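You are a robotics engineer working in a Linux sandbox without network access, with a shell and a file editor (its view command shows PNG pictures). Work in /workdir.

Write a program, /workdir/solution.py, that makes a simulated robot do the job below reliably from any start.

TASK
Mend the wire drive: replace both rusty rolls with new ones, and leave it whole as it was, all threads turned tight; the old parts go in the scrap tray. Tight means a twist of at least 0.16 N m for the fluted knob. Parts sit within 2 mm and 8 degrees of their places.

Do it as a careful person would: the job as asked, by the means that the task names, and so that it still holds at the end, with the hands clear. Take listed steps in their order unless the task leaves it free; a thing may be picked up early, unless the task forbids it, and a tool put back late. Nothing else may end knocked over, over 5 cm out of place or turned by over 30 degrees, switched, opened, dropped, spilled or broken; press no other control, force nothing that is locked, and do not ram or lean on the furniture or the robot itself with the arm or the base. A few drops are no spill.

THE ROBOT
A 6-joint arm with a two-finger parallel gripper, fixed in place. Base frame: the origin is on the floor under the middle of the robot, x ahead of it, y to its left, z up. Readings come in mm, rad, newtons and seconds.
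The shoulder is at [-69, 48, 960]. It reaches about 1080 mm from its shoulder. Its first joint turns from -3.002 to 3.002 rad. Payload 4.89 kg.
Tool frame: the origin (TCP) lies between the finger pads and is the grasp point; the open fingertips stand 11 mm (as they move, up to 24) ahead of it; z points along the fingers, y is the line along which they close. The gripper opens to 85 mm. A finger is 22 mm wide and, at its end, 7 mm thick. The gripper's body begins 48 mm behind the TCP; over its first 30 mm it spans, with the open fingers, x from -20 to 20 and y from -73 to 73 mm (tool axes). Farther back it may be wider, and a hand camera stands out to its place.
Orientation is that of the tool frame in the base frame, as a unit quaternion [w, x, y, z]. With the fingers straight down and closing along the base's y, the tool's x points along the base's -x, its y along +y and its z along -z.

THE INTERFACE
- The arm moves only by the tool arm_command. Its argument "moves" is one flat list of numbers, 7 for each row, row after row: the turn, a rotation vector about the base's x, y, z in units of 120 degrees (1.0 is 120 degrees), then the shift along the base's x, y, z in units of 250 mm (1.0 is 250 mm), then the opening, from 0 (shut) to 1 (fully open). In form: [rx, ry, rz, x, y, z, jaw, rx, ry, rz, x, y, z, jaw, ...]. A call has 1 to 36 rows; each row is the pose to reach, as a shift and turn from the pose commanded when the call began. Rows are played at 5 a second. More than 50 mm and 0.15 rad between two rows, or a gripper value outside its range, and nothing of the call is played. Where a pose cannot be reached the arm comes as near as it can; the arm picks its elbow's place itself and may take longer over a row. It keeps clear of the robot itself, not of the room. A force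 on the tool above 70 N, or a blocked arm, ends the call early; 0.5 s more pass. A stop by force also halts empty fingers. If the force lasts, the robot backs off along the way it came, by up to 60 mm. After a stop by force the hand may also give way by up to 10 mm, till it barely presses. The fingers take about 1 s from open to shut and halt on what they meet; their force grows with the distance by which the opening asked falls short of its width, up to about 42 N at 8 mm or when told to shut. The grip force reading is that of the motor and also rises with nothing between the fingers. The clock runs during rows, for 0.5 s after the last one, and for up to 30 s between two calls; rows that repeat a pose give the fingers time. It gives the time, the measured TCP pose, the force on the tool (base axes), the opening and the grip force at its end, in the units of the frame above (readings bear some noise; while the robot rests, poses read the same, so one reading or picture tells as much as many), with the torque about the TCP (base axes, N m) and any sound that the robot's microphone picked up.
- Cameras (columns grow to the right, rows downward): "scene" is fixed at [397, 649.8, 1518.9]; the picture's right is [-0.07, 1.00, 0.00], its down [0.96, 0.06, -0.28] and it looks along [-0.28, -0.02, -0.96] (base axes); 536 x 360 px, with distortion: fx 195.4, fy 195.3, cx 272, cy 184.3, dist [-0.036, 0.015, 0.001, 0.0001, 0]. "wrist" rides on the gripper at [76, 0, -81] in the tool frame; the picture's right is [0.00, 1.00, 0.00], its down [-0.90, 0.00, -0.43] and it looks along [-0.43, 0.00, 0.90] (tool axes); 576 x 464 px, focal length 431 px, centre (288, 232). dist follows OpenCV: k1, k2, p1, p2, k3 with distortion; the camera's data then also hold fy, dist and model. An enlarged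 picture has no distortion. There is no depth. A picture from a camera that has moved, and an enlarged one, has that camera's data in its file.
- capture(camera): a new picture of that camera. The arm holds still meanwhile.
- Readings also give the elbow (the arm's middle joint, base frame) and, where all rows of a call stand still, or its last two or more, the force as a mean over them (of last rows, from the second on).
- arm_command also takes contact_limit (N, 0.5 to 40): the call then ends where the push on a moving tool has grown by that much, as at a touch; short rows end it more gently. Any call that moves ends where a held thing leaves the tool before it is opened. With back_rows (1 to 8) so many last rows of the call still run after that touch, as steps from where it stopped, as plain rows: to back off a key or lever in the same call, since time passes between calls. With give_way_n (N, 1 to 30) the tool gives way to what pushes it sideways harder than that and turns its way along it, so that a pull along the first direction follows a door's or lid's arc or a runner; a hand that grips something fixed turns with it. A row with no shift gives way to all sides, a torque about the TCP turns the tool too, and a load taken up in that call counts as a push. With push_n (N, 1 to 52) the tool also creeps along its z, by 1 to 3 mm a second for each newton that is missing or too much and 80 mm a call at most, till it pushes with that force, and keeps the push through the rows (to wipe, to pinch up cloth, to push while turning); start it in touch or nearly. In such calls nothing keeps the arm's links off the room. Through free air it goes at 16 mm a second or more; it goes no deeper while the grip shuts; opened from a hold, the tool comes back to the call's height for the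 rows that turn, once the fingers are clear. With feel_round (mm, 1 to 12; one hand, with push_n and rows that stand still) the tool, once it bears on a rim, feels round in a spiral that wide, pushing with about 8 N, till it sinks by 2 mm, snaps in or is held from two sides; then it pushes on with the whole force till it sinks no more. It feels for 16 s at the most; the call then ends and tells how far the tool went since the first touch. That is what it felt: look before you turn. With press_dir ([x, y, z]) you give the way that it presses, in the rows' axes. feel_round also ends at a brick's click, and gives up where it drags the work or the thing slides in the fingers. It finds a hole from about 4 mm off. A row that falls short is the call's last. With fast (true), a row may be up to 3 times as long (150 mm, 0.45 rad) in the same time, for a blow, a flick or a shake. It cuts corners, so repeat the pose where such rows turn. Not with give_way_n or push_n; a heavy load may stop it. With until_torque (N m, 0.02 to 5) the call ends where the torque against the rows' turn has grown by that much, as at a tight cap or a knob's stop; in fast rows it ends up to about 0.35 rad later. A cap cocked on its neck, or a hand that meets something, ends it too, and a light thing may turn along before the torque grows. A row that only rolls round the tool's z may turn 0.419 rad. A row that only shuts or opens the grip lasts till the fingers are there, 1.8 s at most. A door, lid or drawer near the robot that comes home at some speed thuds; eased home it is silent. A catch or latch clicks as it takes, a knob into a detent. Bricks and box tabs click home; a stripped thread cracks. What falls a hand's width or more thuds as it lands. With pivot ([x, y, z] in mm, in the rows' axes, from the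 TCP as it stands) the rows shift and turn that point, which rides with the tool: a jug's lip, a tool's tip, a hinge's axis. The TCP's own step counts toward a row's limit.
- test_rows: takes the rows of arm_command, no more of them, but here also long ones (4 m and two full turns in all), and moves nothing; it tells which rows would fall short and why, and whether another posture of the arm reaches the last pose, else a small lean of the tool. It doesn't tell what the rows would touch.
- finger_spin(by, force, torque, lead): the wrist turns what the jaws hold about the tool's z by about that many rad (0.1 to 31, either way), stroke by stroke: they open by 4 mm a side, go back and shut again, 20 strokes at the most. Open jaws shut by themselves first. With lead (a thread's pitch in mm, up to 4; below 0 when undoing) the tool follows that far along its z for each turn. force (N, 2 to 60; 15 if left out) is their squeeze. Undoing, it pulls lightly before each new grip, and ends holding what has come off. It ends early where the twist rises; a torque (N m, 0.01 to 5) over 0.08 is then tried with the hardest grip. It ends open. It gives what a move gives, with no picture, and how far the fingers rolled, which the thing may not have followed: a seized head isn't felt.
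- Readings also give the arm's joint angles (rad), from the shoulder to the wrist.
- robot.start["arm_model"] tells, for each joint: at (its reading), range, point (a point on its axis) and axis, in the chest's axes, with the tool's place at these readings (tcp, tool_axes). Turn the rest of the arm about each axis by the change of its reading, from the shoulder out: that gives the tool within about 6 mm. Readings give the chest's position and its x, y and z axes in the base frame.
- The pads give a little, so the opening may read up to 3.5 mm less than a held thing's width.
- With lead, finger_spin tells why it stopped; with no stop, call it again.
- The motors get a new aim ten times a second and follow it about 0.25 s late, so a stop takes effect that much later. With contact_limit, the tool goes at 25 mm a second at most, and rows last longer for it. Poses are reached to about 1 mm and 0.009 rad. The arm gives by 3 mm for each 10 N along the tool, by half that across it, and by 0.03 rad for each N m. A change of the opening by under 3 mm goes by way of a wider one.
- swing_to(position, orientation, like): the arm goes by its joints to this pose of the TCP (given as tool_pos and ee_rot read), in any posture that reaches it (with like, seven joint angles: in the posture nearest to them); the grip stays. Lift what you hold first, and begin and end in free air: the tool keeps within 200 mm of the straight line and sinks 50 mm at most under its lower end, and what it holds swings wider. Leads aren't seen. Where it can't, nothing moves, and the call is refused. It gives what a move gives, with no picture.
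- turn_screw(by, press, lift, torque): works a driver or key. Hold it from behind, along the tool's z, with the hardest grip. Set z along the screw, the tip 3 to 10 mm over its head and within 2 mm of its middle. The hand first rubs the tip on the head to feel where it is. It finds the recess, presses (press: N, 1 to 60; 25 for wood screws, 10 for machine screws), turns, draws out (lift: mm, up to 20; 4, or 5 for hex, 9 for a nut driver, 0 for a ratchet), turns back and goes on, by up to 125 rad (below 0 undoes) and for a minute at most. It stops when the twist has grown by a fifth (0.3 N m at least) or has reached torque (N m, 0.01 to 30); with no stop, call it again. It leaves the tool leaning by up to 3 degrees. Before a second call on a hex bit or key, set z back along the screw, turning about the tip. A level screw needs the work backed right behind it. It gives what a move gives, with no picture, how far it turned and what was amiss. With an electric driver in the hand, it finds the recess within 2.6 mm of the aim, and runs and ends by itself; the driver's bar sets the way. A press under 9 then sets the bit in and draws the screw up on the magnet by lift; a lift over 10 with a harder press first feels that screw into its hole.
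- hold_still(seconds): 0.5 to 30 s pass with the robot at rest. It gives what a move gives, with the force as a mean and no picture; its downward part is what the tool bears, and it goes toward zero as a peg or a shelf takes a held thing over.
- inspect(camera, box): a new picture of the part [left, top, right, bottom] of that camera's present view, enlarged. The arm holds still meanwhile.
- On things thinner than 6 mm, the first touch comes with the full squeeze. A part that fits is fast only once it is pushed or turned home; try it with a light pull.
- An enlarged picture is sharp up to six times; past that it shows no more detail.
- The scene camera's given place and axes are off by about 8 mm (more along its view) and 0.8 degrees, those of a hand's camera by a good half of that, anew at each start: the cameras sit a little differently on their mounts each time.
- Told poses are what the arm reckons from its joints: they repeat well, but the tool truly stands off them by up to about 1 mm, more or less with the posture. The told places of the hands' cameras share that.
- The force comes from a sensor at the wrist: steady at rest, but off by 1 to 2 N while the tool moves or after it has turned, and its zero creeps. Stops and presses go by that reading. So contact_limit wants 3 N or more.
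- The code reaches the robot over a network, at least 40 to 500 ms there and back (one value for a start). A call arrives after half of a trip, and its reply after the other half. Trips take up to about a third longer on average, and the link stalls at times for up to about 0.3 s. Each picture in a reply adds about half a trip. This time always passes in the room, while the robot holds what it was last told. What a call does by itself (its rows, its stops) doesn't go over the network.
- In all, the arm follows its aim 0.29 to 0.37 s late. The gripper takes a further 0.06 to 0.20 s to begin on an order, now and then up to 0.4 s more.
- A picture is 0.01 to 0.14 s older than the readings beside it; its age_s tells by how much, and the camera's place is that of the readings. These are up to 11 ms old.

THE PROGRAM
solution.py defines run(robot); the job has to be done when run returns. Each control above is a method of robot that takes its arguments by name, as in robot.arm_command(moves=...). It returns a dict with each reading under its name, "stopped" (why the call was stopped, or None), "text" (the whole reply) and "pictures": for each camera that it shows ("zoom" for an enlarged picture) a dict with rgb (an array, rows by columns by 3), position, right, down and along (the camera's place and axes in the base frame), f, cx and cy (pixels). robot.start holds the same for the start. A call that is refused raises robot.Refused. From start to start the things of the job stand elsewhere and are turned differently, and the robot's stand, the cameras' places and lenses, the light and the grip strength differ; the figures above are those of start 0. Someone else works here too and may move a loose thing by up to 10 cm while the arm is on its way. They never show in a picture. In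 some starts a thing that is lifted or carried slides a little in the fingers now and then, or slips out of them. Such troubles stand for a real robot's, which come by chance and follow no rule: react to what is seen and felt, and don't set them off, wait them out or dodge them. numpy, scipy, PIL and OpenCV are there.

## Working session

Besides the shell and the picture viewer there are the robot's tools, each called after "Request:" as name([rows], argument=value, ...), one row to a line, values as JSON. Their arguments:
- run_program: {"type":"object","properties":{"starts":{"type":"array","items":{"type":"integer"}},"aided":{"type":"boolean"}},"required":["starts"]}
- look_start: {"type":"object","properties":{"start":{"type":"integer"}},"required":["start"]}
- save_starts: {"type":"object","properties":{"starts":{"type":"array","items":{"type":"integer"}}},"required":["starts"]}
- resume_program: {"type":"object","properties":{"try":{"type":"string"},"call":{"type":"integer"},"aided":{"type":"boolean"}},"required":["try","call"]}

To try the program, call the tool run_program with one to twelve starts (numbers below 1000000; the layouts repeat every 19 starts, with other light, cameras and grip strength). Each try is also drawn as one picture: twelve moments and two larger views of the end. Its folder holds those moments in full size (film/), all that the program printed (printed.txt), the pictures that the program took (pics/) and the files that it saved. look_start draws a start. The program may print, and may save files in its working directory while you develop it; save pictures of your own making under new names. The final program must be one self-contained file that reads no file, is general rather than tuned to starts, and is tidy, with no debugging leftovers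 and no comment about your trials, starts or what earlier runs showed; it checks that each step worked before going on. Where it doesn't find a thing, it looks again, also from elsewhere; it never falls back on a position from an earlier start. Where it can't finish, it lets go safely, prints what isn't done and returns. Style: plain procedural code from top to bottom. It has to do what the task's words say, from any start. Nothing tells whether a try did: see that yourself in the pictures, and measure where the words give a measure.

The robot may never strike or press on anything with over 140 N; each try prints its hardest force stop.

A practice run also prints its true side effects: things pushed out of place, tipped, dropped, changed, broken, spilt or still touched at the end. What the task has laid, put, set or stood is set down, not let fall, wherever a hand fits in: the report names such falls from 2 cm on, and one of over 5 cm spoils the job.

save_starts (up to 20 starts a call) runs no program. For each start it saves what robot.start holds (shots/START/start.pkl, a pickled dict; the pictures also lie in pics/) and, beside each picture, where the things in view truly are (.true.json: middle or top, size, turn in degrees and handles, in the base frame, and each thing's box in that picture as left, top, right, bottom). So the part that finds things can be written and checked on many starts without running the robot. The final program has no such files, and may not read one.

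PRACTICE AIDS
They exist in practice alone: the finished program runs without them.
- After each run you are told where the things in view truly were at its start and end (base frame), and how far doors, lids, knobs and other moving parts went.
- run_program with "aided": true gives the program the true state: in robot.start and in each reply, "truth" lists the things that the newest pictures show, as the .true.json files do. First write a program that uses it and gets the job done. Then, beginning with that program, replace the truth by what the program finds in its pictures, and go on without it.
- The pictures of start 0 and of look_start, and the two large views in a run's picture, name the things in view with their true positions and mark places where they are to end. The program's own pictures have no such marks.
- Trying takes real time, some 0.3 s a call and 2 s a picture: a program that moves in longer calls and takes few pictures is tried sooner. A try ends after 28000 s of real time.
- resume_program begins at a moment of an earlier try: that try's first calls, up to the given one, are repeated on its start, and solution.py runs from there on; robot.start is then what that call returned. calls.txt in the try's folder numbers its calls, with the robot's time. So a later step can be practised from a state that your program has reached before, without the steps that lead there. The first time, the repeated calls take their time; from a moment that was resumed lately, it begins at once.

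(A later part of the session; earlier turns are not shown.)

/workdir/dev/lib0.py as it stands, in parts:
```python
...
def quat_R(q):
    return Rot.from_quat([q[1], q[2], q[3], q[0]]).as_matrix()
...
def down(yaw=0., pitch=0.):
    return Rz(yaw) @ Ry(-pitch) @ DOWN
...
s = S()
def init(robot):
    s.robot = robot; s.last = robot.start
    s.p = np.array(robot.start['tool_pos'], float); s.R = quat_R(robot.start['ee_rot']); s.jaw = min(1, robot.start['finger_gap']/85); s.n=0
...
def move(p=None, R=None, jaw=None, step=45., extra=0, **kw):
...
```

```bash
cd /workdir && ls -R runs/003_start4; cut -c1-900 runs/003_start4/printed.txt | head -50; cat runs/003_start4/calls.txt | cut -c1-200
```

```text
runs/003_start4:
calls.txt
film
film.png
pics
printed.txt
solution.py

runs/003_start4/film:
00_0s.png
01_0s.png
02_6s.png
03_6s.png
04_6s.png
05_11s.png
06_11s.png
07_18s.png
08_18s.png
09_18s.png
10_18s.png
11_18s.png

runs/003_start4/pics:
000_scene.json
000_scene.png
000_wrist.json
000_wrist.png
002_wrist.json
002_wrist.png
003_zoom.json
003_zoom.png
004_zoom.json
004_zoom.png
005_zoom.json
005_zoom.png
006_zoom.json
006_zoom.png
008_wrist.json
008_wrist.png
011_wrist.json
011_wrist.png
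016_wrist.json
016_wrist.png
020_wrist.json
020_wrist.png
['Refused', 'start']
[{'name': 'new roll', 'centre': [419.0, 481.0, 746.0], 'size': [40.0, 40.0, 12.0], 'yaw': -6.0, 'tilt': 0, 'foot_top_z': [740.0, 752.0]}, {'name': 'new roll', 'centre': [457.0, 400.0, 746.0], 'size': [40.0, 40.0, 12.0], 'yaw': -112.0, 'tilt': 0, 'foot_top_z': [740.0, 752.0]}, {'name': 'brass collar', 'centre': [535.0, 338.0, 814.0], 'size': [27.0, 27.0, 8.0], 'yaw': -90.0, 'tilt': 0, 'foot_top_z': [810.0, 818.0]}, {'name': 'roll guard', 'centre': [535.0, 370.0, 824.0], 'size': [120.0, 58.0, 68.0], 'yaw': -90.0, 'tilt': 0, 'foot_top_z': [790.0, 858.0]}, {'name': 'rusty roll', 'centre': [535.0, 338.0, 804.0], 'size': [40.0, 40.0, 12.0], 'yaw': -90.0, 'tilt': 0, 'foot_top_z': [798.0, 810.0]}, {'name': 'roll scrap', 'top': [540.0, 140.0, 744.0], 'size': [154.0, 114.0], 'yaw': -90.0}, {'name': 'scrap tray', 'centre': [540.0, 140.0, 757.0], 'size': [160.0, 120.0, 35.0], 'yaw': -90.0, 'tilt': 0
 {'t': 1.9, 'tool_pos': [580.2, 380.4, 1089.5], 'ee_rot': [0.215, 0.0, 0.977, -0.002], 'contact_force': [-0.2, -1.2, 0.8], 'torque': [0.18, -0.01, 0.07], 'finger_gap': 85.1, 'grip_force': 0.0, 'stopped': None} []
t: 1.9
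tool_pos: [580.2, 380.4, 1089.5]
ee_rot: [0.215, 0.0, 0.977, -0.002]
contact_force: [-0.2, -1.2, 0.8]
torque: [0.18, -0.01, 0.07]
finger_gap: 85.1
grip_force: 0.0
joint angles: [0.499, 0.188, 0.0, 1.655, 2.227, 1.777, 0.461]
elbow: [126.9, 45.1, 1376.9]
joints allow a turn about the tool's z of: [2.443, -3.491]
chest position: [-0.3, 0.0, 960.1]
chest axes: [[1.0, 0.0001, 0.0001], [-0.0001, 1.0, 0.0], [-0.0001, 0.0, 1.0]]
dict_keys(['stopped', 'text', 't', 'tool_pos', 'ee_rot', 'contact_force', 'torque', 'finger_gap', 'grip_force', 'joint angles', 'elbow', "joints allow a turn about the tool's z of", 'chest position', 'chest axes', 'truth', 'pictures'])
taken
[{'name': 'new roll', 'centre': [419.0, 481.0, 746.0], 'size': [40.0, 40.0, 12.0], 'yaw': -6.0, 'tilt': 0, 'foot_top_z': [740.0, 752.0]}, {'name': 'new roll', 'centre': [457.0, 400.0, 746.0], 'size': [40.0, 40.0, 12.0], 'yaw': -112.0, 'tilt': 0, 'foot_top_z': [740.0, 752.0]}, {'name': 'roll guard', 'centre': [535.0, 370.0, 824.0], 'size': [120.0, 58.0, 68.0], 'yaw': -90.0, 'tilt': 0, 'foot_top_z': [790.0, 858.0]}, {'name': 'roll scrap', 'top': [540.0, 140.0, 744.0], 'size': [154.0, 114.0], 'yaw': -90.0}, {'name': 'leaflet', 'centre': [859.0, 388.0, 873.0], 'size': [420.0, 193.0, 265.0], 'yaw': -84.0, 'tilt': 0, 'foot_top_z': [740.0, 1005.0]}, {'name': 'green roll board', 'centre': [590.0, 609.0, 752.0], 'size': [222.0, 220.0, 25.0], 'yaw': -90.0, 'tilt': 0, 'foot_top_z': [740.0, 765.0]}, {'name': 'scrap tray', 'centre': [540.0, 140.0, 757.0], 'size': [160.0, 120.0, 35.0], 'yaw': -90.0, '
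 {'t': 4.2, 'tool_pos': [500.1, 369.9, 929.4], 'ee_rot': [0.003, 0.0, 1.0, -0.001], 'contact_force': [-0.1, 0.4, -0.1], 'torque': [-0.07, -0.01, 0.02], 'finger_gap': 85.1, 'grip_force': 0.1, 'stopped': None} []
[{'name': 'new roll', 'centre': [419.0, 481.0, 746.0], 'size': [40.0, 40.0, 12.0], 'yaw': -6.0, 'tilt': 0, 'foot_top_z': [740.0, 752.0]}, {'name': 'new roll', 'centre': [457.0, 400.0, 746.0], 'size': [40.0, 40.0, 12.0], 'yaw': -112.0, 'tilt': 0, 'foot_top_z': [740.0, 752.0]}, {'name': 'roll guard', 'centre': [535.0, 370.0, 824.0], 'size': [120.0, 58.0, 68.0], 'yaw': -90.0, 'tilt': 0, 'foot_top_z': [790.0, 858.0]}, {'name': 'roll scrap', 'top': [540.0, 140.0, 744.0], 'size': [154.0, 114.0], 'yaw': -90.0}, {'name': 'scrap tray', 'centre': [540.0, 140.0, 757.0], 'size': [160.0, 120.0, 35.0], 'yaw': -90.0, 'tilt': 0, 'foot_top_z': [740.0, 775.0]}, {'name': 'green roll board', 'centre': [590.0, 609.0, 752.0], 'size': [222.0, 220.0, 25.0], 'yaw': -90.0, 'tilt': 0, 'foot_top_z': [740.0, 765.0]}, {'name': 'leaflet', 'centre': [859.0, 388.0, 873.0], 'size': [420.0, 193.0, 265.0], 'yaw': -84.0, 't
 {'t': 6.0, 'tool_pos': [420.6, 370.3, 830.6], 'ee_rot': [0.3, 0.0, 0.954, -0.001], 'contact_force': [0.0, -1.1, 1.4], 'torque': [0.17, 0.09, 0.09], 'finger_gap': 85.1, 'grip_force': 0.1, 'stopped': None} []
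[{'name': 'new roll', 'centre': [419.0, 481.0, 746.0], 'size': [40.0, 40.0, 12.0], 'yaw': -6.0, 'tilt': 0, 'foot_top_z': [740.0, 752.0]}, {'name': 'new roll', 'centre': [457.0, 400.0, 746.0], 'size': [40.0, 40.0, 12.0], 'yaw': -112.0, 'tilt': 0, 'foot_top_z': [740.0, 752.0]}, {'name': 'roll guard', 'centre': [535.0, 370.0, 824.0], 'size': [120.0, 58.0, 68.0], 'yaw': -90.0, 'tilt': 0, 'foot_top_z': [790.0, 858.0]}, {'name': 'roll scrap', 'top': [540.0, 140.0, 744.0], 'size': [154.0, 114.0], 'yaw': -90.0}, {'name': 'scrap tray', 'centre': [540.0, 140.0, 757.0], 'size': [160.0, 120.0, 35.0], 'yaw': -90.0, 'tilt': 0, 'foot_top_z': [740.0, 775.0]}, {'name': 'green roll board', 'centre': [590.0, 609.0, 752.0], 'size': [222.0, 220.0, 25.0], 'yaw': -90.0, 'tilt': 0, 'foot_top_z': [740.0, 765.0]}, {'name': 'leaflet', 'centre': [859.0, 388.0, 873.0], 'size': [420.0, 193.0, 265.0], 'yaw': -84.0, 't
 {'t': 7.9, 'tool_pos': [419.9, 369.5, 929.9], 'ee_rot': [0.0, -0.001, 1.0, 0.0], 'contact_force': [0.0, 0.2, 0.0], 'torque': [-0.04, -0.01, 0.0], 'finger_gap': 85.1, 'grip_force': 0.0, 'stopped': None} []
 {'t': 11.1, 'tool_pos': [535.5, 229.5, 930.1], 'ee_rot': [0.002, 0.707, -0.707, -0.001], 'contact_force': [-1.3, -0.9, 2.3], 'torque': [0.15, 0.05, -0.02], 'finger_gap': 85.1, 'grip_force': 0.2, 'stopped': None} []
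 {'t': 12.8, 'tool_pos': [535.5, 229.7, 835.1], 'ee_rot': [-0.242, 0.666, -0.664, -0.241], 'contact_force': [-0.4, -0.4, 3.1], 'torque': [-0.17, 0.12, -0.06], 'finger_gap': 85.1, 'grip_force': 0.1, 'stopped': None} []
[{'name': 'new roll', 'centre': [419.0, 481.0, 746.0], 'size': [40.0, 40.0, 12.0], 'yaw': -6.0, 'tilt': 0, 'foot_top_z': [740.0, 752.0]}, {'name': 'new roll', 'centre': [457.0, 400.0, 746.0], 'size': [40.0, 40.0, 12.0], 'yaw': -112.0, 'tilt': 0, 'foot_top_z': [740.0, 752.0]}, {'name': 'brass collar', 'centre': [535.0, 338.0, 814.0], 'size': [27.0, 27.0, 8.0], 'yaw': -90.0, 'tilt': 0, 'foot_top_z': [810.0, 818.0]}, {'name': 'fluted knob', 'centre': [535.0, 402.0, 826.0], 'size': [27.0, 27.0, 16.0], 'yaw': -90.0, 'tilt': 0, 'foot_top_z': [818.0, 834.0]}, {'name': 'fluted knob', 'centre': [535.0, 338.0, 826.0], 'size': [27.0, 27.0, 16.0], 'yaw': -90.0, 'tilt': 0, 'foot_top_z': [818.0, 834.0]}, {'name': 'roll guard', 'centre': [535.0, 370.0, 824.0], 'size': [120.0, 58.0, 68.0], 'yaw': -90.0, 'tilt': 0, 'foot_top_z': [790.0, 858.0]}, {'name': 'rusty roll', 'centre': [535.0, 402.0, 804.0], 'si
 {'t': 14.8, 'tool_pos': [535.0, 229.7, 960.3], 'ee_rot': [0.001, -0.706, 0.708, 0.0], 'contact_force': [-1.2, -1.6, 1.9], 'torque': [0.23, 0.09, -0.02], 'finger_gap': 85.1, 'grip_force': 0.1, 'stopped': None} []
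 {'t': 18.0, 'tool_pos': [519.9, 599.9, 929.6], 'ee_rot': [-0.001, -0.001, 1.0, 0.0], 'contact_force': [0.0, -0.1, -0.3], 'torque': [0.02, -0.02, 0.0], 'finger_gap': 85.1, 'grip_force': 0.1, 'stopped': None} []
[{'name': 'new roll', 'centre': [419.0, 481.0, 746.0], 'size': [40.0, 40.0, 12.0], 'yaw': -6.0, 'tilt': 0, 'foot_top_z': [740.0, 752.0]}, {'name': 'new roll', 'centre': [457.0, 400.0, 746.0], 'size': [40.0, 40.0, 12.0], 'yaw': -112.0, 'tilt': 0, 'foot_top_z': [740.0, 752.0]}, {'name': 'roll guard', 'centre': [535.0, 370.0, 824.0], 'size': [120.0, 58.0, 68.0], 'yaw': -90.0, 'tilt': 0, 'foot_top_z': [790.0, 858.0]}, {'name': 'roll scrap', 'top': [540.0, 140.0, 744.0], 'size': [154.0, 114.0], 'yaw': -90.0}, {'name': 'green roll board', 'centre': [590.0, 609.0, 752.0], 'size': [222.0, 220.0, 25.0], 'yaw': -90.0, 'tilt': 0, 'foot_top_z': [740.0, 765.0]}, {'name': 'leaflet', 'centre': [859.0, 388.0, 873.0], 'size': [420.0, 193.0, 265.0], 'yaw': -84.0, 'tilt': 0, 'foot_top_z': [740.0, 1005.0]}]
1 1.9 s arm_command
2 2.0 s capture
3 2.1 s inspect
4 2.3 s inspect
5 2.4 s inspect
6 2.6 s inspect
7 4.2 s arm_command
8 4.3 s capture
9 6.0 s arm_command
10 6.1 s capture
11 7.9 s arm_command
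12 11.1 s arm_command
13 12.8 s arm_command
14 12.9 s capture
15 14.8 s arm_command
16 18.0 s arm_command
17 18.1 s capture
```

View /workdir/runs/003_start4/film.png

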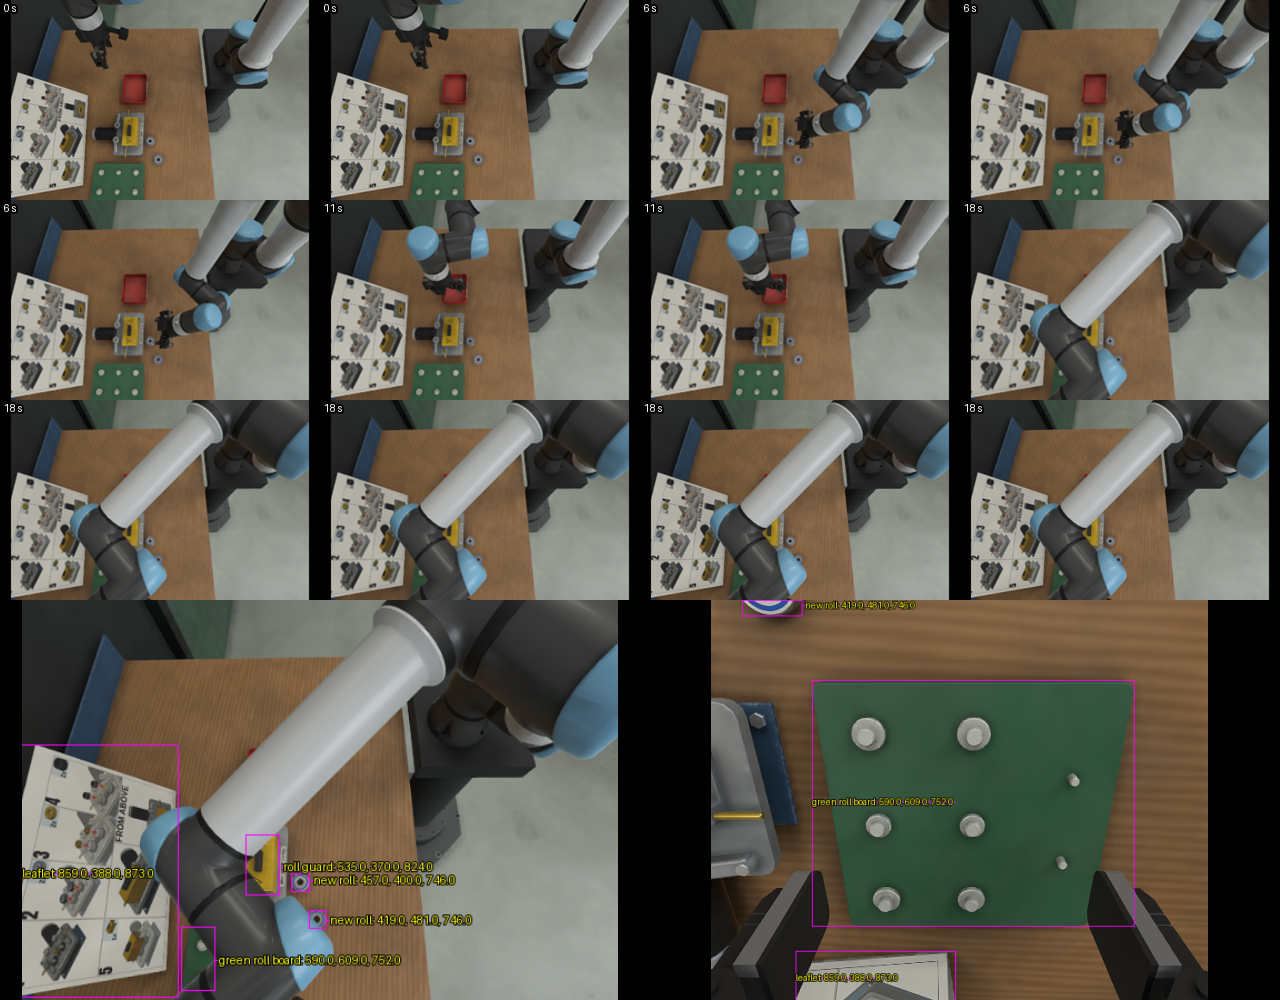

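```bash
cd /workdir && cat > dev/tile.py <<'EOF'
import sys,cv2,numpy as np
# usage: tile.py out cols w rot files...
out,cols,w,rot=sys.argv[1],int(sys.argv[2]),int(sys.argv[3]),int(sys.argv[4])
ims=[]
for f in sys.argv[5:]:
    i=cv2.imread(f)
    if rot: i=i[::-1,::-1]
    h=int(w*464/576)
    k=min(w/i.shape[1],h/i.shape[0])
    i=cv2.resize(i,None,fx=k,fy=k,interpolation=cv2.INTER_AREA if k<1 else cv2.INTER_CUBIC)
    c=np.zeros((h,w,3),np.uint8); c[:i.shape[0],:i.shape[1]]=i[:h,:w]
    cv2.putText(c,'/'.join(f.split('/')[-3:]).replace('pics/','').replace('.png',''),(2,12),0,0.4,(0,255,255),1)
    ims.append(c)
while len(ims)%cols: ims.append(ims[0]*0)
cv2.imwrite(out,np.vstack([np.hstack(ims[i:i+cols]) for i in range(0,len(ims),cols)]))
EOF
P=runs/003_start4/pics; python3 dev/tile.py pics/a.png 2 750 1 $P/006_zoom.png $P/005_zoom.png $P/004_zoom.png $P/003_zoom.png; python3 dev/tile.py pics/b.png 2 750 1 $P/002_wrist.png $P/008_wrist.png $P/011_wrist.png $P/016_wrist.png; cat $P/003_zoom.json; python3 -c "
import cv2;print(cv2.imread('$P/003_zoom.png').shape)"
```

```text
{"position": [476.1, 380.4, 1132.8], "right": [0.001, 1.0, -0.0028], "down": [0.6371, 0.0014, 0.7708], "along": [0.7708, -0.0025, -0.6371], "f": 1035.2, "cx": 547.2, "cy": 416.8, "age_s": 0.088}(464, 576, 3)
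```

View /workdir/pics/a.png

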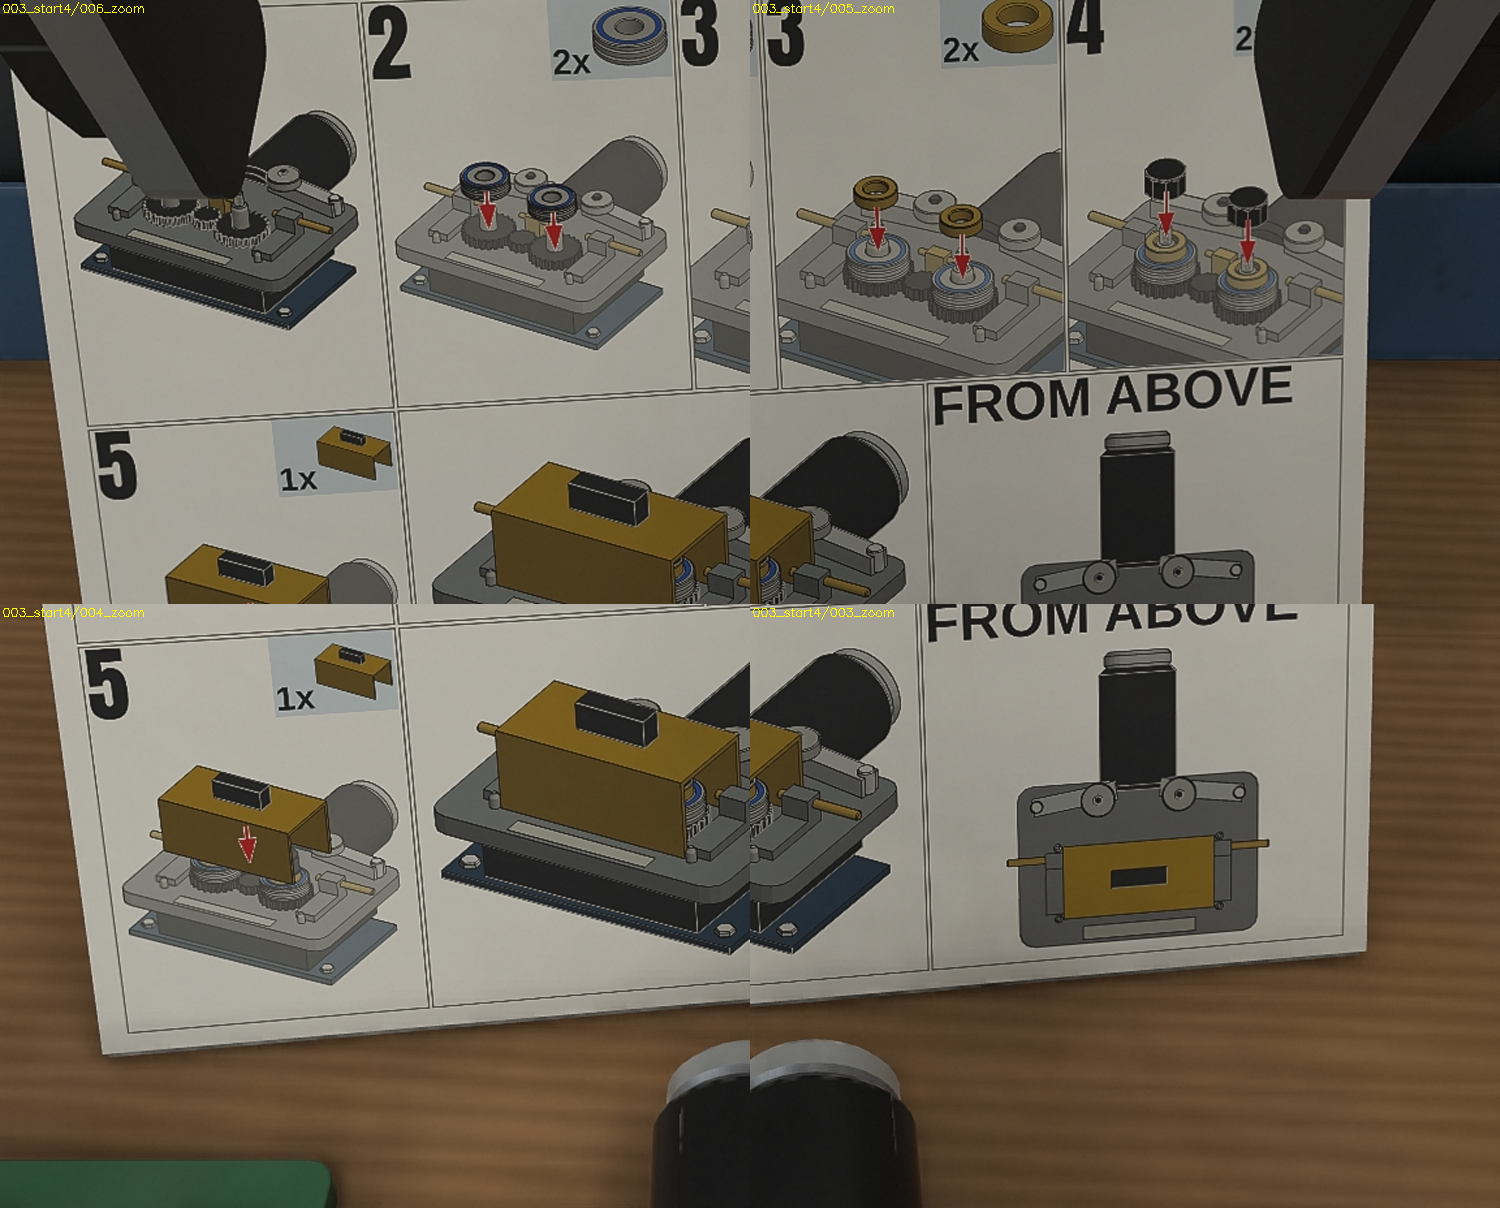

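View /workdir/pics/b.png

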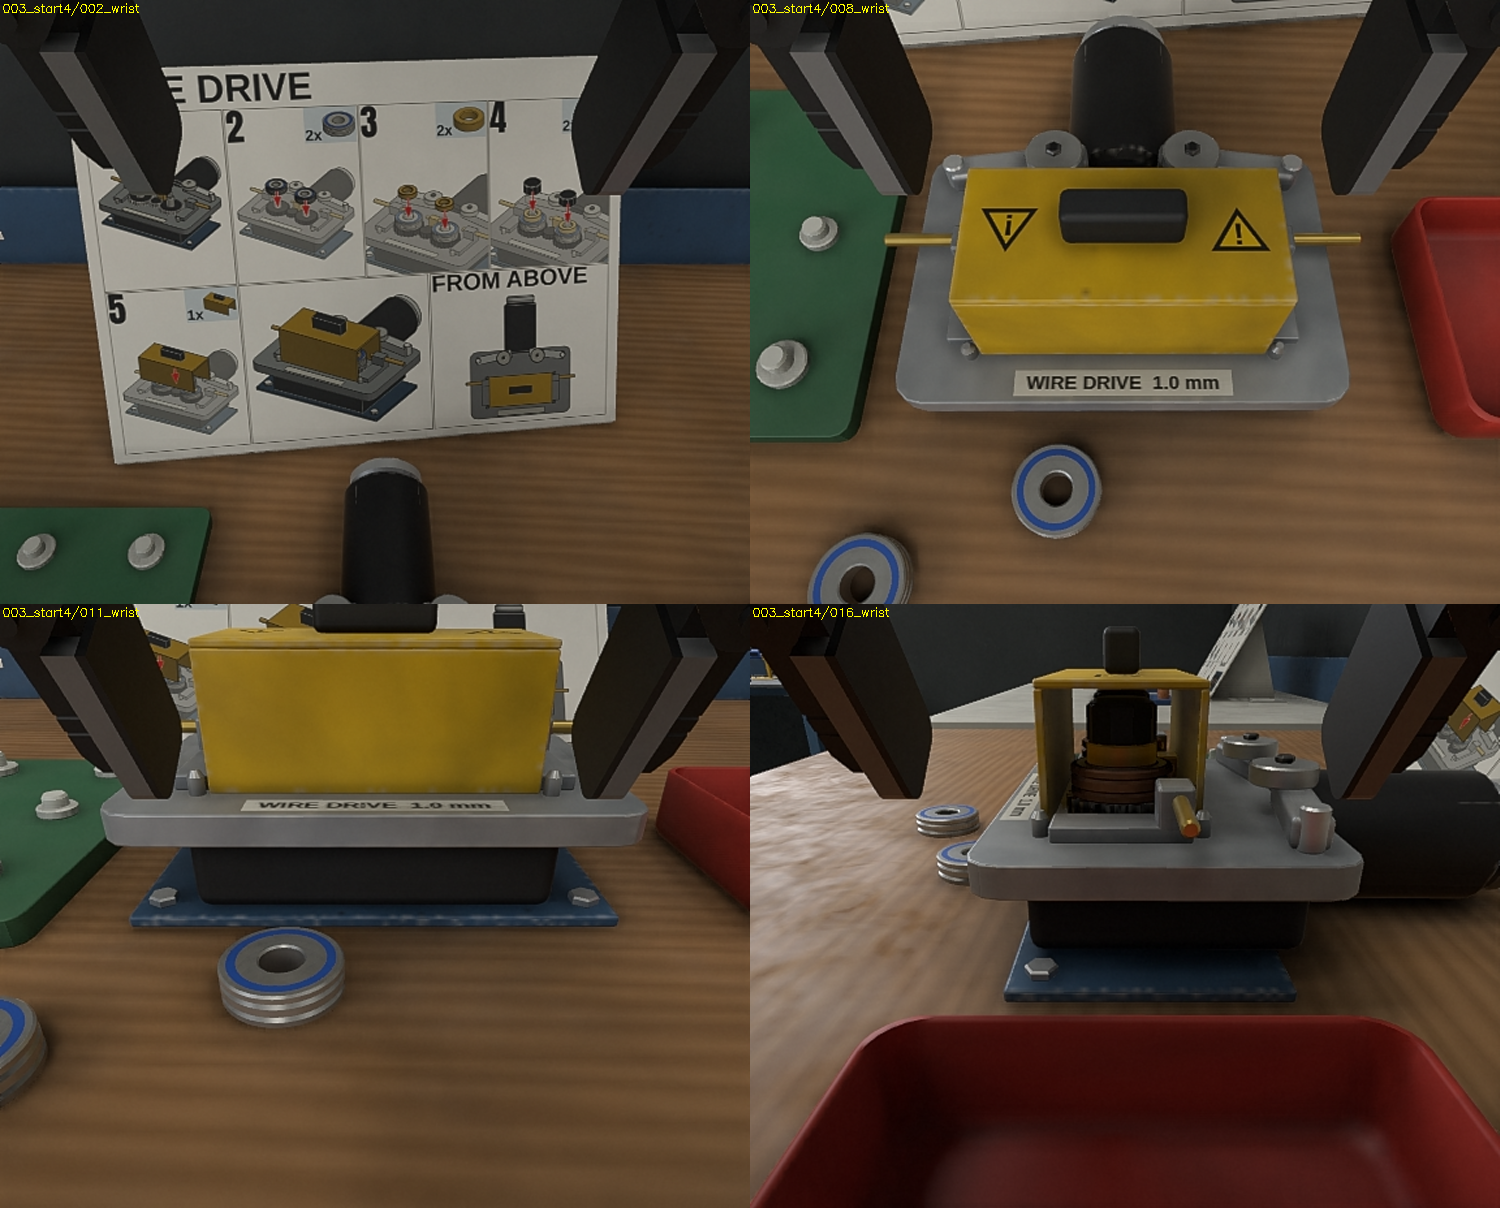

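```bash
cd /workdir && python3 -c "
import pickle,numpy as np
exec(open('dev/lib0.py').read())
for k in range(0,19,3):
    d=pickle.load(open(f'shots/{k}/start.pkl','rb')); w=d['pictures']['wrist']; R=np.array(d['arm_model']['tool_axes']).T
    R=quat_R(d['ee_rot'])
    print(np.round(R.T@(w['position']-d['tool_pos']),2),np.round(R.T@w['along'],4),np.round(R.T@w['right'],4))
"
cat >> dev/lib0.py <<'EOF'
def brief(r, tag=''):
    extra = [l for l in r['text'].split('\n') if not l.startswith(('t:','tool_pos','ee_rot','contact_force','torque','finger_gap','grip_force','joint','elbow','chest'))]
    print(tag, 't', r.get('t'), r.get('tool_pos'), r.get('ee_rot'), 'F', r.get('contact_force'), 'T', r.get('torque'), 'gap', r.get('finger_gap'), r.get('grip_force'), r['stopped'], extra)
def snap(name, box=None):
    r = s.robot.capture(camera='wrist') if box is None else s.robot.inspect(camera='wrist', box=box)
    p = dict(list(r['pictures'].values())[0]); p['tool_pos'] = s.last['tool_pos']; p['ee_rot'] = s.last['ee_rot']; p['gap'] = s.last['finger_gap']; p['truth'] = r.get('truth')
    pickle.dump(p, open(name + '.pkl', 'wb'))
    return r
def look(target, yaw, dist, pitch=0.):
    R = down(yaw, pitch)
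    along = R @ np.array([-0.433, 0, 0.9014])
    return move(np.array(target) - along*dist - R @ np.array([75.5, 0, -81.3]), R)
EOF
cat > dev/e2.py <<'EOF'
def run(robot):
    init(robot)
    G = np.array([535,370,842.])
    i = 0
    for yaw, dist, pitch in ((-90,200,0),(0,320,0),(0,190,0),(0,200,-25),(90,200,-25),(90,200,0)):
        look(G, np.radians(yaw), dist, np.radians(pitch)); r = snap(f'cal{i}'); i += 1
    print(r.keys())
    H = np.pi/2
    move([400,250,900], down(H))
    for w in (85, 60, 40, 27, 13, 0):
        brief(move([400,250,775], jaw=w/85, extra=3), f'w{w}')
        brief(move([400,250,745], step=2, contact_limit=4), 'touch')
        brief(robot.hold_still(seconds=0.5), 'hold')
        brief(move([400,250,775]), 'up')
    move([400,250,920], jaw=0.45)
    move([535,370,920])
    snap('preguard')
    brief(move([535,370,870]), 'at handle')
    snap('athandle')
    brief(move(jaw=0), 'shut')
    snap('heldguard0')
    brief(move([535,370,885], step=5), 'lift')
    brief(move([535,370,935], step=20), 'lift')
    snap('heldguard1')
    move([380,230,935])
    brief(move([380,230,830]))
    brief(move([380,230,815], step=2, contact_limit=4), 'set')
    brief(move(jaw=0.45), 'open')
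    move([380,230,920], jaw=1)
    snap('parkedguard')
    look([535,370,820], H, 200); snap('open0')
    look([535,370,820], 0, 200); snap('open1')
    look([535,370,820], 0, 170, np.radians(-25)); snap('open2')
    move([535,338,880], down(H), jaw=0.5); snap('knob0')
    brief(move([535,338,845]), 'at knob'); snap('knob1')
    r = robot.finger_spin(by=-10, lead=-1.0); brief(r, 'spin'); print(r['text']); s.last = r
    snap('knob2')
    print([t for t in snap('knob3', [200,250,376,400])['truth'] if 'knob' in t['name']])
EOF
cat dev/lib0.py dev/e2.py > solution.py
```

```text
[ 75.5    0.15 -81.3 ] [-0.4331  0.0022  0.9014] [ 4.0e-04  1.0e+00 -2.3e-03]
[ 76.1   0.3 -83.2] [-4.302e-01  1.000e-04  9.028e-01] [-6.e-04  1.e+00 -4.e-04]
[ 76.8  -0.8 -83.1] [-0.4308  0.0014  0.9025] [ 8.0e-04  1.0e+00 -1.2e-03]
[ 7.75e+01  6.00e-02 -8.31e+01] [-4.317e-01  2.000e-04  9.020e-01] [-1.3e-03  1.0e+00 -9.0e-04]
[ 75.93  -0.18 -83.15] [-0.43    0.0019  0.9029] [ 5.0e-04  1.0e+00 -1.9e-03]
[ 76.3    0.42 -82.9 ] [-0.4302 -0.0011  0.9027] [-1.2e-03  1.0e+00  7.0e-04]
[ 76.77   0.65 -83.21] [-4.295e-01 -7.000e-04  9.030e-01] [-8.e-04  1.e+00  4.e-04]
```

Request:
run_program(starts=[4], aided=true)

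```text
start 4: the program ran to its end; ended at 142 s after 66 calls; force stops 0; side effects: none; picture: runs/004_start4/film.png
truly, at the start (base frame, mm): new roll middle [419.0, 481.0, 746.0], turned -6.0 degrees; new roll middle [457.0, 400.0, 746.0], turned -112.0 degrees; brass collar middle [535.0, 338.0, 814.0], turned -90.0 degrees; roll guard middle [535.0, 370.0, 824.0], turned -90.0 degrees; rusty roll middle [535.0, 338.0, 804.0], turned -90.0 degrees; roll scrap top [540.0, 140.0, 744.0], turned -90.0 degrees; scrap tray middle [540.0, 140.0, 757.0], turned -90.0 degrees; leaflet middle [859.0, 388.0, 873.0], turned -84.0 degrees
truly, at the end (base frame, mm): new roll middle [419.0, 481.0, 746.0], turned -6.0 degrees; brass collar middle [535.0, 402.0, 814.0], turned -90.0 degrees; new roll middle [457.0, 400.0, 746.0], turned -112.0 degrees; brass collar middle [535.0, 338.0, 814.0], turned -90.0 degrees; fluted knob middle [535.0, 402.0, 826.0], turned -90.0 degrees; fluted knob middle [535.0, 338.0, 828.0], turned 123.0 degrees; roll guard middle [381.0, 230.0, 774.0], turned -90.0 degrees; rusty roll middle [535.0, 402.0, 804.0], turned -90.0 degrees; rusty roll middle [535.0, 338.0, 804.0], turned -90.0 degrees; scrap tray middle [540.0, 140.0, 757.0], turned -90.0 degrees; green roll board middle [590.0, 609.0, 752.0], turned -90.0 degrees; leaflet middle [859.0, 388.0, 873.0], turned -84.0 degrees
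] gap 0.0 20.8 None ['mean force: [0.35, 0.07, 0.42]']
up t 55.2 [399.8, 250.4, 774.3] [-0.001, -0.707, 0.707, -0.001] F [0.7, 0.1, 0.2] T [-0.02, 0.1, 0.01] gap 0.0 20.4 None []
at handle t 59.8 [535.4, 370.5, 870.0] [-0.001, -0.707, 0.707, -0.001] F [0.3, 0.1, 0.5] T [-0.02, 0.04, 0.01] gap 38.1 0.2 None []
shut t 61.4 [534.0, 370.4, 870.1] [-0.002, -0.707, 0.707, -0.001] F [-3.3, 0.1, 0.9] T [-0.05, 0.11, 0.01] gap 14.0 27.6 None ['mean force: [-2.29, -0.15, 0.86]']
lift t 62.9 [535.2, 370.3, 884.7] [-0.001, -0.707, 0.707, -0.001] F [0.2, 0.2, -1.2] T [-0.03, 0.02, 0.0] gap 14.0 27.6 None ['heard: pop']
lift t 64.3 [535.0, 370.2, 934.8] [-0.001, -0.707, 0.707, -0.001] F [-0.1, -0.1, -0.6] T [0.0, -0.01, -0.01] gap 14.0 27.6 None []
 t 67.5 [380.2, 230.0, 829.7] [-0.001, -0.707, 0.707, -0.001] F [0.5, 0.3, -0.4] T [-0.05, 0.06, 0.03] gap 14.0 28.0 None []
set t 69.6 [380.8, 230.3, 820.1] [-0.001, -0.706, 0.708, -0.001] F [0.1, -0.3, 0.0] T [0.02, 0.02, -0.01] gap 14.0 27.8 stopped in row 7: the force on the tool changed by as much as was asked; the commanded pose now lies on the row's line, as far along as the tool got ["stopped in row 7: the force on the tool changed by as much as was asked; the commanded pose now lies on the row's line, as far along as the tool got"]
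open t 71.0 [380.8, 230.3, 820.1] [-0.001, -0.706, 0.708, -0.001] F [0.1, 0.0, -0.4] T [0.0, 0.01, 0.0] gap 38.1 0.2 None ['mean force: [0.14, -0.03, -0.25]']
at knob t 84.1 [534.5, 337.8, 844.6] [0.001, 0.708, -0.706, -0.001] F [-0.3, -0.2, -0.9] T [0.02, -0.04, 0.0] gap 42.8 0.1 None []
spin t 141.2 [533.7, 339.1, 847.3] [0.004, 0.879, -0.477, -0.004] F [-0.1, 0.1, 0.2] T [-0.01, 0.04, -0.02] gap 40.9 0.0 None ['mean force: [-0.2, -0.08, 0.08]', 'fingers rolled: -10.001', 'strokes: 5']
t: 141.2
tool_pos: [533.7, 339.1, 847.3]
ee_rot: [0.004, 0.879, -0.477, -0.004]
contact_force: [-0.1, 0.1, 0.2]
mean force: [-0.2, -0.08, 0.08]
torque: [-0.01, 0.04, -0.02]
finger_gap: 40.9
grip_force: 0.0
joint angles: [0.389, 0.422, 0.0, 1.864, 2.276, 1.569, -1.759]
elbow: [217.9, 71.9, 1348.1]
chest position: [-0.2, 0.0, 960.1]
chest axes: [[1.0, 0.0, 0.0], [0.0, 1.0, 0.0], [0.0, 0.0, 1.0]]
fingers rolled: -10.001
strokes: 5
[{'name': 'fluted knob', 'centre': [535.0, 402.0, 826.0], 'size': [27.0, 27.0, 16.0], 'yaw': -90.0, 'tilt': 0, 'foot_top_z': [818.0, 834.0]}, {'name': 'fluted knob', 'centre': [535.0, 338.0, 828.0], 'size': [27.0, 27.0, 16.0], 'yaw': 123.0, 'tilt': 0, 'foot_top_z': [820.0, 836.0]}]
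```

```bash
cd /workdir; ls runs/004_start4; head -28 runs/004_start4/printed.txt | cut -c1-420
```

```text
athandle.pkl
cal0.pkl
cal1.pkl
cal2.pkl
cal3.pkl
cal4.pkl
cal5.pkl
calls.txt
film
film.png
heldguard0.pkl
heldguard1.pkl
knob0.pkl
knob1.pkl
knob2.pkl
knob3.pkl
open0.pkl
open1.pkl
open2.pkl
parkedguard.pkl
pics
preguard.pkl
printed.txt
solution.py
dict_keys(['stopped', 'text', 'taken', 'truth', 'pictures'])
w85 t 18.1 [399.6, 250.0, 774.4] [-0.001, -0.707, 0.707, -0.001] F [-0.9, -1.2, 2.4] T [0.21, 0.11, 0.0] gap 85.1 0.1 None ['mean force: [-0.82, -1.09, 1.84]']
touch t 21.6 [400.1, 250.1, 750.5] [-0.002, -0.707, 0.707, -0.001] F [-0.1, 0.0, 0.6] T [0.01, 0.0, -0.01] gap 85.1 0.6 stopped in row 14: the force on the tool changed by as much as was asked; the commanded pose now lies on the row's line, as far along as the tool got ["stopped in row 14: the force on the tool changed by as much as was asked; the commanded pose now lies on the row's line, as far along as the tool go
hold t 22.7 [400.1, 250.1, 750.5] [-0.001, -0.707, 0.707, -0.001] F [-0.3, -0.3, 0.5] T [0.05, -0.02, -0.01] gap 85.1 0.1 None ['mean force: [0.05, -0.1, 0.58]']
up t 23.6 [399.7, 250.0, 775.4] [-0.001, -0.707, 0.707, -0.001] F [0.0, 0.0, -0.4] T [0.0, 0.01, -0.01] gap 85.1 0.0 None []
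w60 t 25.6 [399.8, 250.1, 775.5] [-0.001, -0.707, 0.707, -0.001] F [0.1, 0.5, -0.2] T [-0.07, 0.01, -0.03] gap 60.5 0.1 None ['mean force: [-0.04, 0.1, -0.21]']
touch t 28.2 [400.0, 250.1, 758.6] [-0.001, -0.707, 0.707, -0.001] F [0.0, 0.2, 1.2] T [0.0, -0.01, 0.01] gap 60.5 0.2 stopped in row 10: the force on the tool changed by as much as was asked; the commanded pose now lies on the row's line, as far along as the tool got ["stopped in row 10: the force on the tool changed by as much as was asked; the commanded pose now lies on the row's line, as far along as the tool got
hold t 29.3 [400.0, 250.1, 758.6] [-0.001, -0.707, 0.707, -0.001] F [-0.1, -0.4, 0.7] T [0.06, 0.0, 0.02] gap 60.5 0.0 None ['mean force: [0.02, -0.12, 0.6]']
up t 30.3 [399.8, 249.9, 774.9] [-0.001, -0.707, 0.707, -0.001] F [-0.1, -0.4, 0.2] T [0.07, -0.01, 0.0] gap 60.5 0.0 None []
w40 t 32.2 [399.9, 250.0, 774.9] [-0.001, -0.707, 0.707, -0.001] F [0.0, -0.5, 0.1] T [0.07, 0.0, -0.01] gap 40.3 0.2 None ['mean force: [0.02, -0.43, -0.1]']
touch t 34.5 [400.4, 250.2, 762.1] [-0.001, -0.707, 0.707, -0.001] F [0.1, 0.5, 0.5] T [-0.08, 0.0, 0.01] gap 40.3 0.1 stopped in row 9: the force on the tool changed by as much as was asked; the commanded pose now lies on the row's line, as far along as the tool got ["stopped in row 9: the force on the tool changed by as much as was asked; the commanded pose now lies on the row's line, as far along as the tool got"]
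hold t 35.6 [400.4, 250.2, 762.1] [-0.001, -0.707, 0.707, -0.001] F [0.3, 0.5, 0.5] T [-0.05, 0.02, 0.01] gap 40.3 0.0 None ['mean force: [0.27, 0.38, 0.61]']
up t 36.5 [399.3, 249.2, 775.0] [-0.001, -0.707, 0.707, -0.001] F [-0.5, -0.1, 0.0] T [0.02, -0.07, 0.0] gap 40.3 0.0 None []
w27 t 38.3 [399.4, 249.2, 775.1] [-0.001, -0.707, 0.707, -0.001] F [0.0, 0.0, 0.3] T [0.0, 0.0, 0.01] gap 27.2 0.1 None ['mean force: [-0.07, 0.06, 0.01]']
touch t 40.5 [399.7, 249.4, 763.5] [-0.001, -0.707, 0.707, -0.001] F [-0.1, -0.4, 0.4] T [0.06, -0.02, 0.01] gap 27.2 0.0 stopped in row 8: the force on the tool changed by as much as was asked; the commanded pose now lies on the row's line, as far along as the tool got ["stopped in row 8: the force on the tool changed by as much as was asked; the commanded pose now lies on the row's line, as far along as the tool go
hold t 41.6 [399.7, 249.4, 763.5] [-0.001, -0.707, 0.707, -0.001] F [-0.1, 0.0, 0.4] T [0.01, -0.01, 0.02] gap 27.2 0.2 None ['mean force: [-0.04, -0.17, 0.39]']
up t 42.6 [399.3, 250.4, 774.7] [-0.001, -0.707, 0.707, -0.001] F [0.2, 0.2, -0.5] T [-0.03, 0.02, -0.01] gap 27.2 0.0 None []
w13 t 44.5 [399.4, 250.4, 774.8] [-0.001, -0.707, 0.707, -0.001] F [0.2, -0.3, -0.2] T [0.04, 0.02, 0.0] gap 13.2 0.1 None ['mean force: [0.2, -0.04, -0.13]']
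touch t 46.7 [399.7, 250.5, 763.9] [-0.001, -0.707, 0.707, -0.001] F [0.1, 0.6, 0.3] T [-0.07, 0.02, 0.02] gap 13.2 0.1 stopped in row 8: the force on the tool changed by as much as was asked; the commanded pose now lies on the row's line, as far along as the tool got ["stopped in row 8: the force on the tool changed by as much as was asked; the commanded pose now lies on the row's line, as far along as the tool got"
hold t 47.8 [399.6, 250.5, 763.9] [-0.001, -0.707, 0.707, -0.001] F [-0.1, 0.1, 0.4] T [0.0, -0.03, 0.03] gap 13.2 0.0 None ['mean force: [-0.04, 0.45, 0.32]']
up t 48.7 [400.0, 249.3, 774.7] [-0.001, -0.707, 0.707, -0.001] F [0.2, -0.5, 0.0] T [0.09, 0.04, 0.0] gap 13.2 0.1 None []
w0 t 51.0 [399.9, 249.4, 774.7] [-0.001, -0.707, 0.707, -0.001] F [-0.5, 0.0, 0.2] T [0.0, -0.07, 0.0] gap 0.0 20.2 None ['mean force: [-0.24, 0.11, 0.08]']
touch t 53.2 [399.9, 249.4, 763.7] [-0.001, -0.707, 0.707, -0.001] F [0.0, 0.0, 0.4] T [0.0, 0.0, 0.02] gap 0.0 20.3 stopped in row 8: the force on the tool changed by as much as was asked; the commanded pose now lies on the row's line, as far along as the tool got ["stopped in row 8: the force on the tool changed by as much as was asked; the commanded pose now lies on the row's line, as far along as the tool got"]
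hold t 54.3 [399.9, 249.4, 763.7] [-0.001, -0.707, 0.707, -0.001] F [0.2, 0.2, 0.5] T [-0.02, 0.03, 0.02] gap 0.0 20.8 None ['mean force: [0.35, 0.07, 0.42]']
up t 55.2 [399.8, 250.4, 774.3] [-0.001, -0.707, 0.707, -0.001] F [0.7, 0.1, 0.2] T [-0.02, 0.1, 0.01] gap 0.0 20.4 None []
at handle t 59.8 [535.4, 370.5, 870.0] [-0.001, -0.707, 0.707, -0.001] F [0.3, 0.1, 0.5] T [-0.02, 0.04, 0.01] gap 38.1 0.2 None []
shut t 61.4 [534.0, 370.4, 870.1] [-0.002, -0.707, 0.707, -0.001] F [-3.3, 0.1, 0.9] T [-0.05, 0.11, 0.01] gap 14.0 27.6 None ['mean force: [-2.29, -0.15, 0.86]']
lift t 62.9 [535.2, 370.3, 884.7] [-0.001, -0.707, 0.707, -0.001] F [0.2, 0.2, -1.2] T [-0.03, 0.02, 0.0] gap 14.0 27.6 None ['heard: pop']
```

```bash
cd /workdir && cat > dev/tile.py <<'EOF'
import sys,cv2,numpy as np,pickle
# usage: tile.py out cols w rot files...
out,cols,w,rot=sys.argv[1],int(sys.argv[2]),int(sys.argv[3]),int(sys.argv[4])
ims=[]
for f in sys.argv[5:]:
    i=cv2.imread(f) if not f.endswith('.pkl') else pickle.load(open(f,'rb'))['rgb'][:,:,::-1]
    if rot: i=i[::-1,::-1]
    h=int(w*464/576)
    k=min(w/i.shape[1],h/i.shape[0])
    i=cv2.resize(i,None,fx=k,fy=k,interpolation=cv2.INTER_AREA if k<1 else cv2.INTER_CUBIC)
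    c=np.zeros((h,w,3),np.uint8); c[:i.shape[0],:i.shape[1]]=i[:h,:w]
    cv2.putText(c,'/'.join(f.split('/')[-3:]).replace('pics/','').replace('.png','').replace('runs/',''),(2,12),0,0.4,(0,255,255),1)
    ims.append(c)
while len(ims)%cols: ims.append(ims[0]*0)
cv2.imwrite(out,np.vstack([np.hstack(ims[i:i+cols]) for i in range(0,len(ims),cols)]))
EOF
P=runs/004_start4; python3 dev/tile.py pics/a.png 3 576 1 $P/{athandle,heldguard1,parkedguard,open0,open1,open2,knob0,knob1,knob3}.pkl
```

```text
(no output)
```

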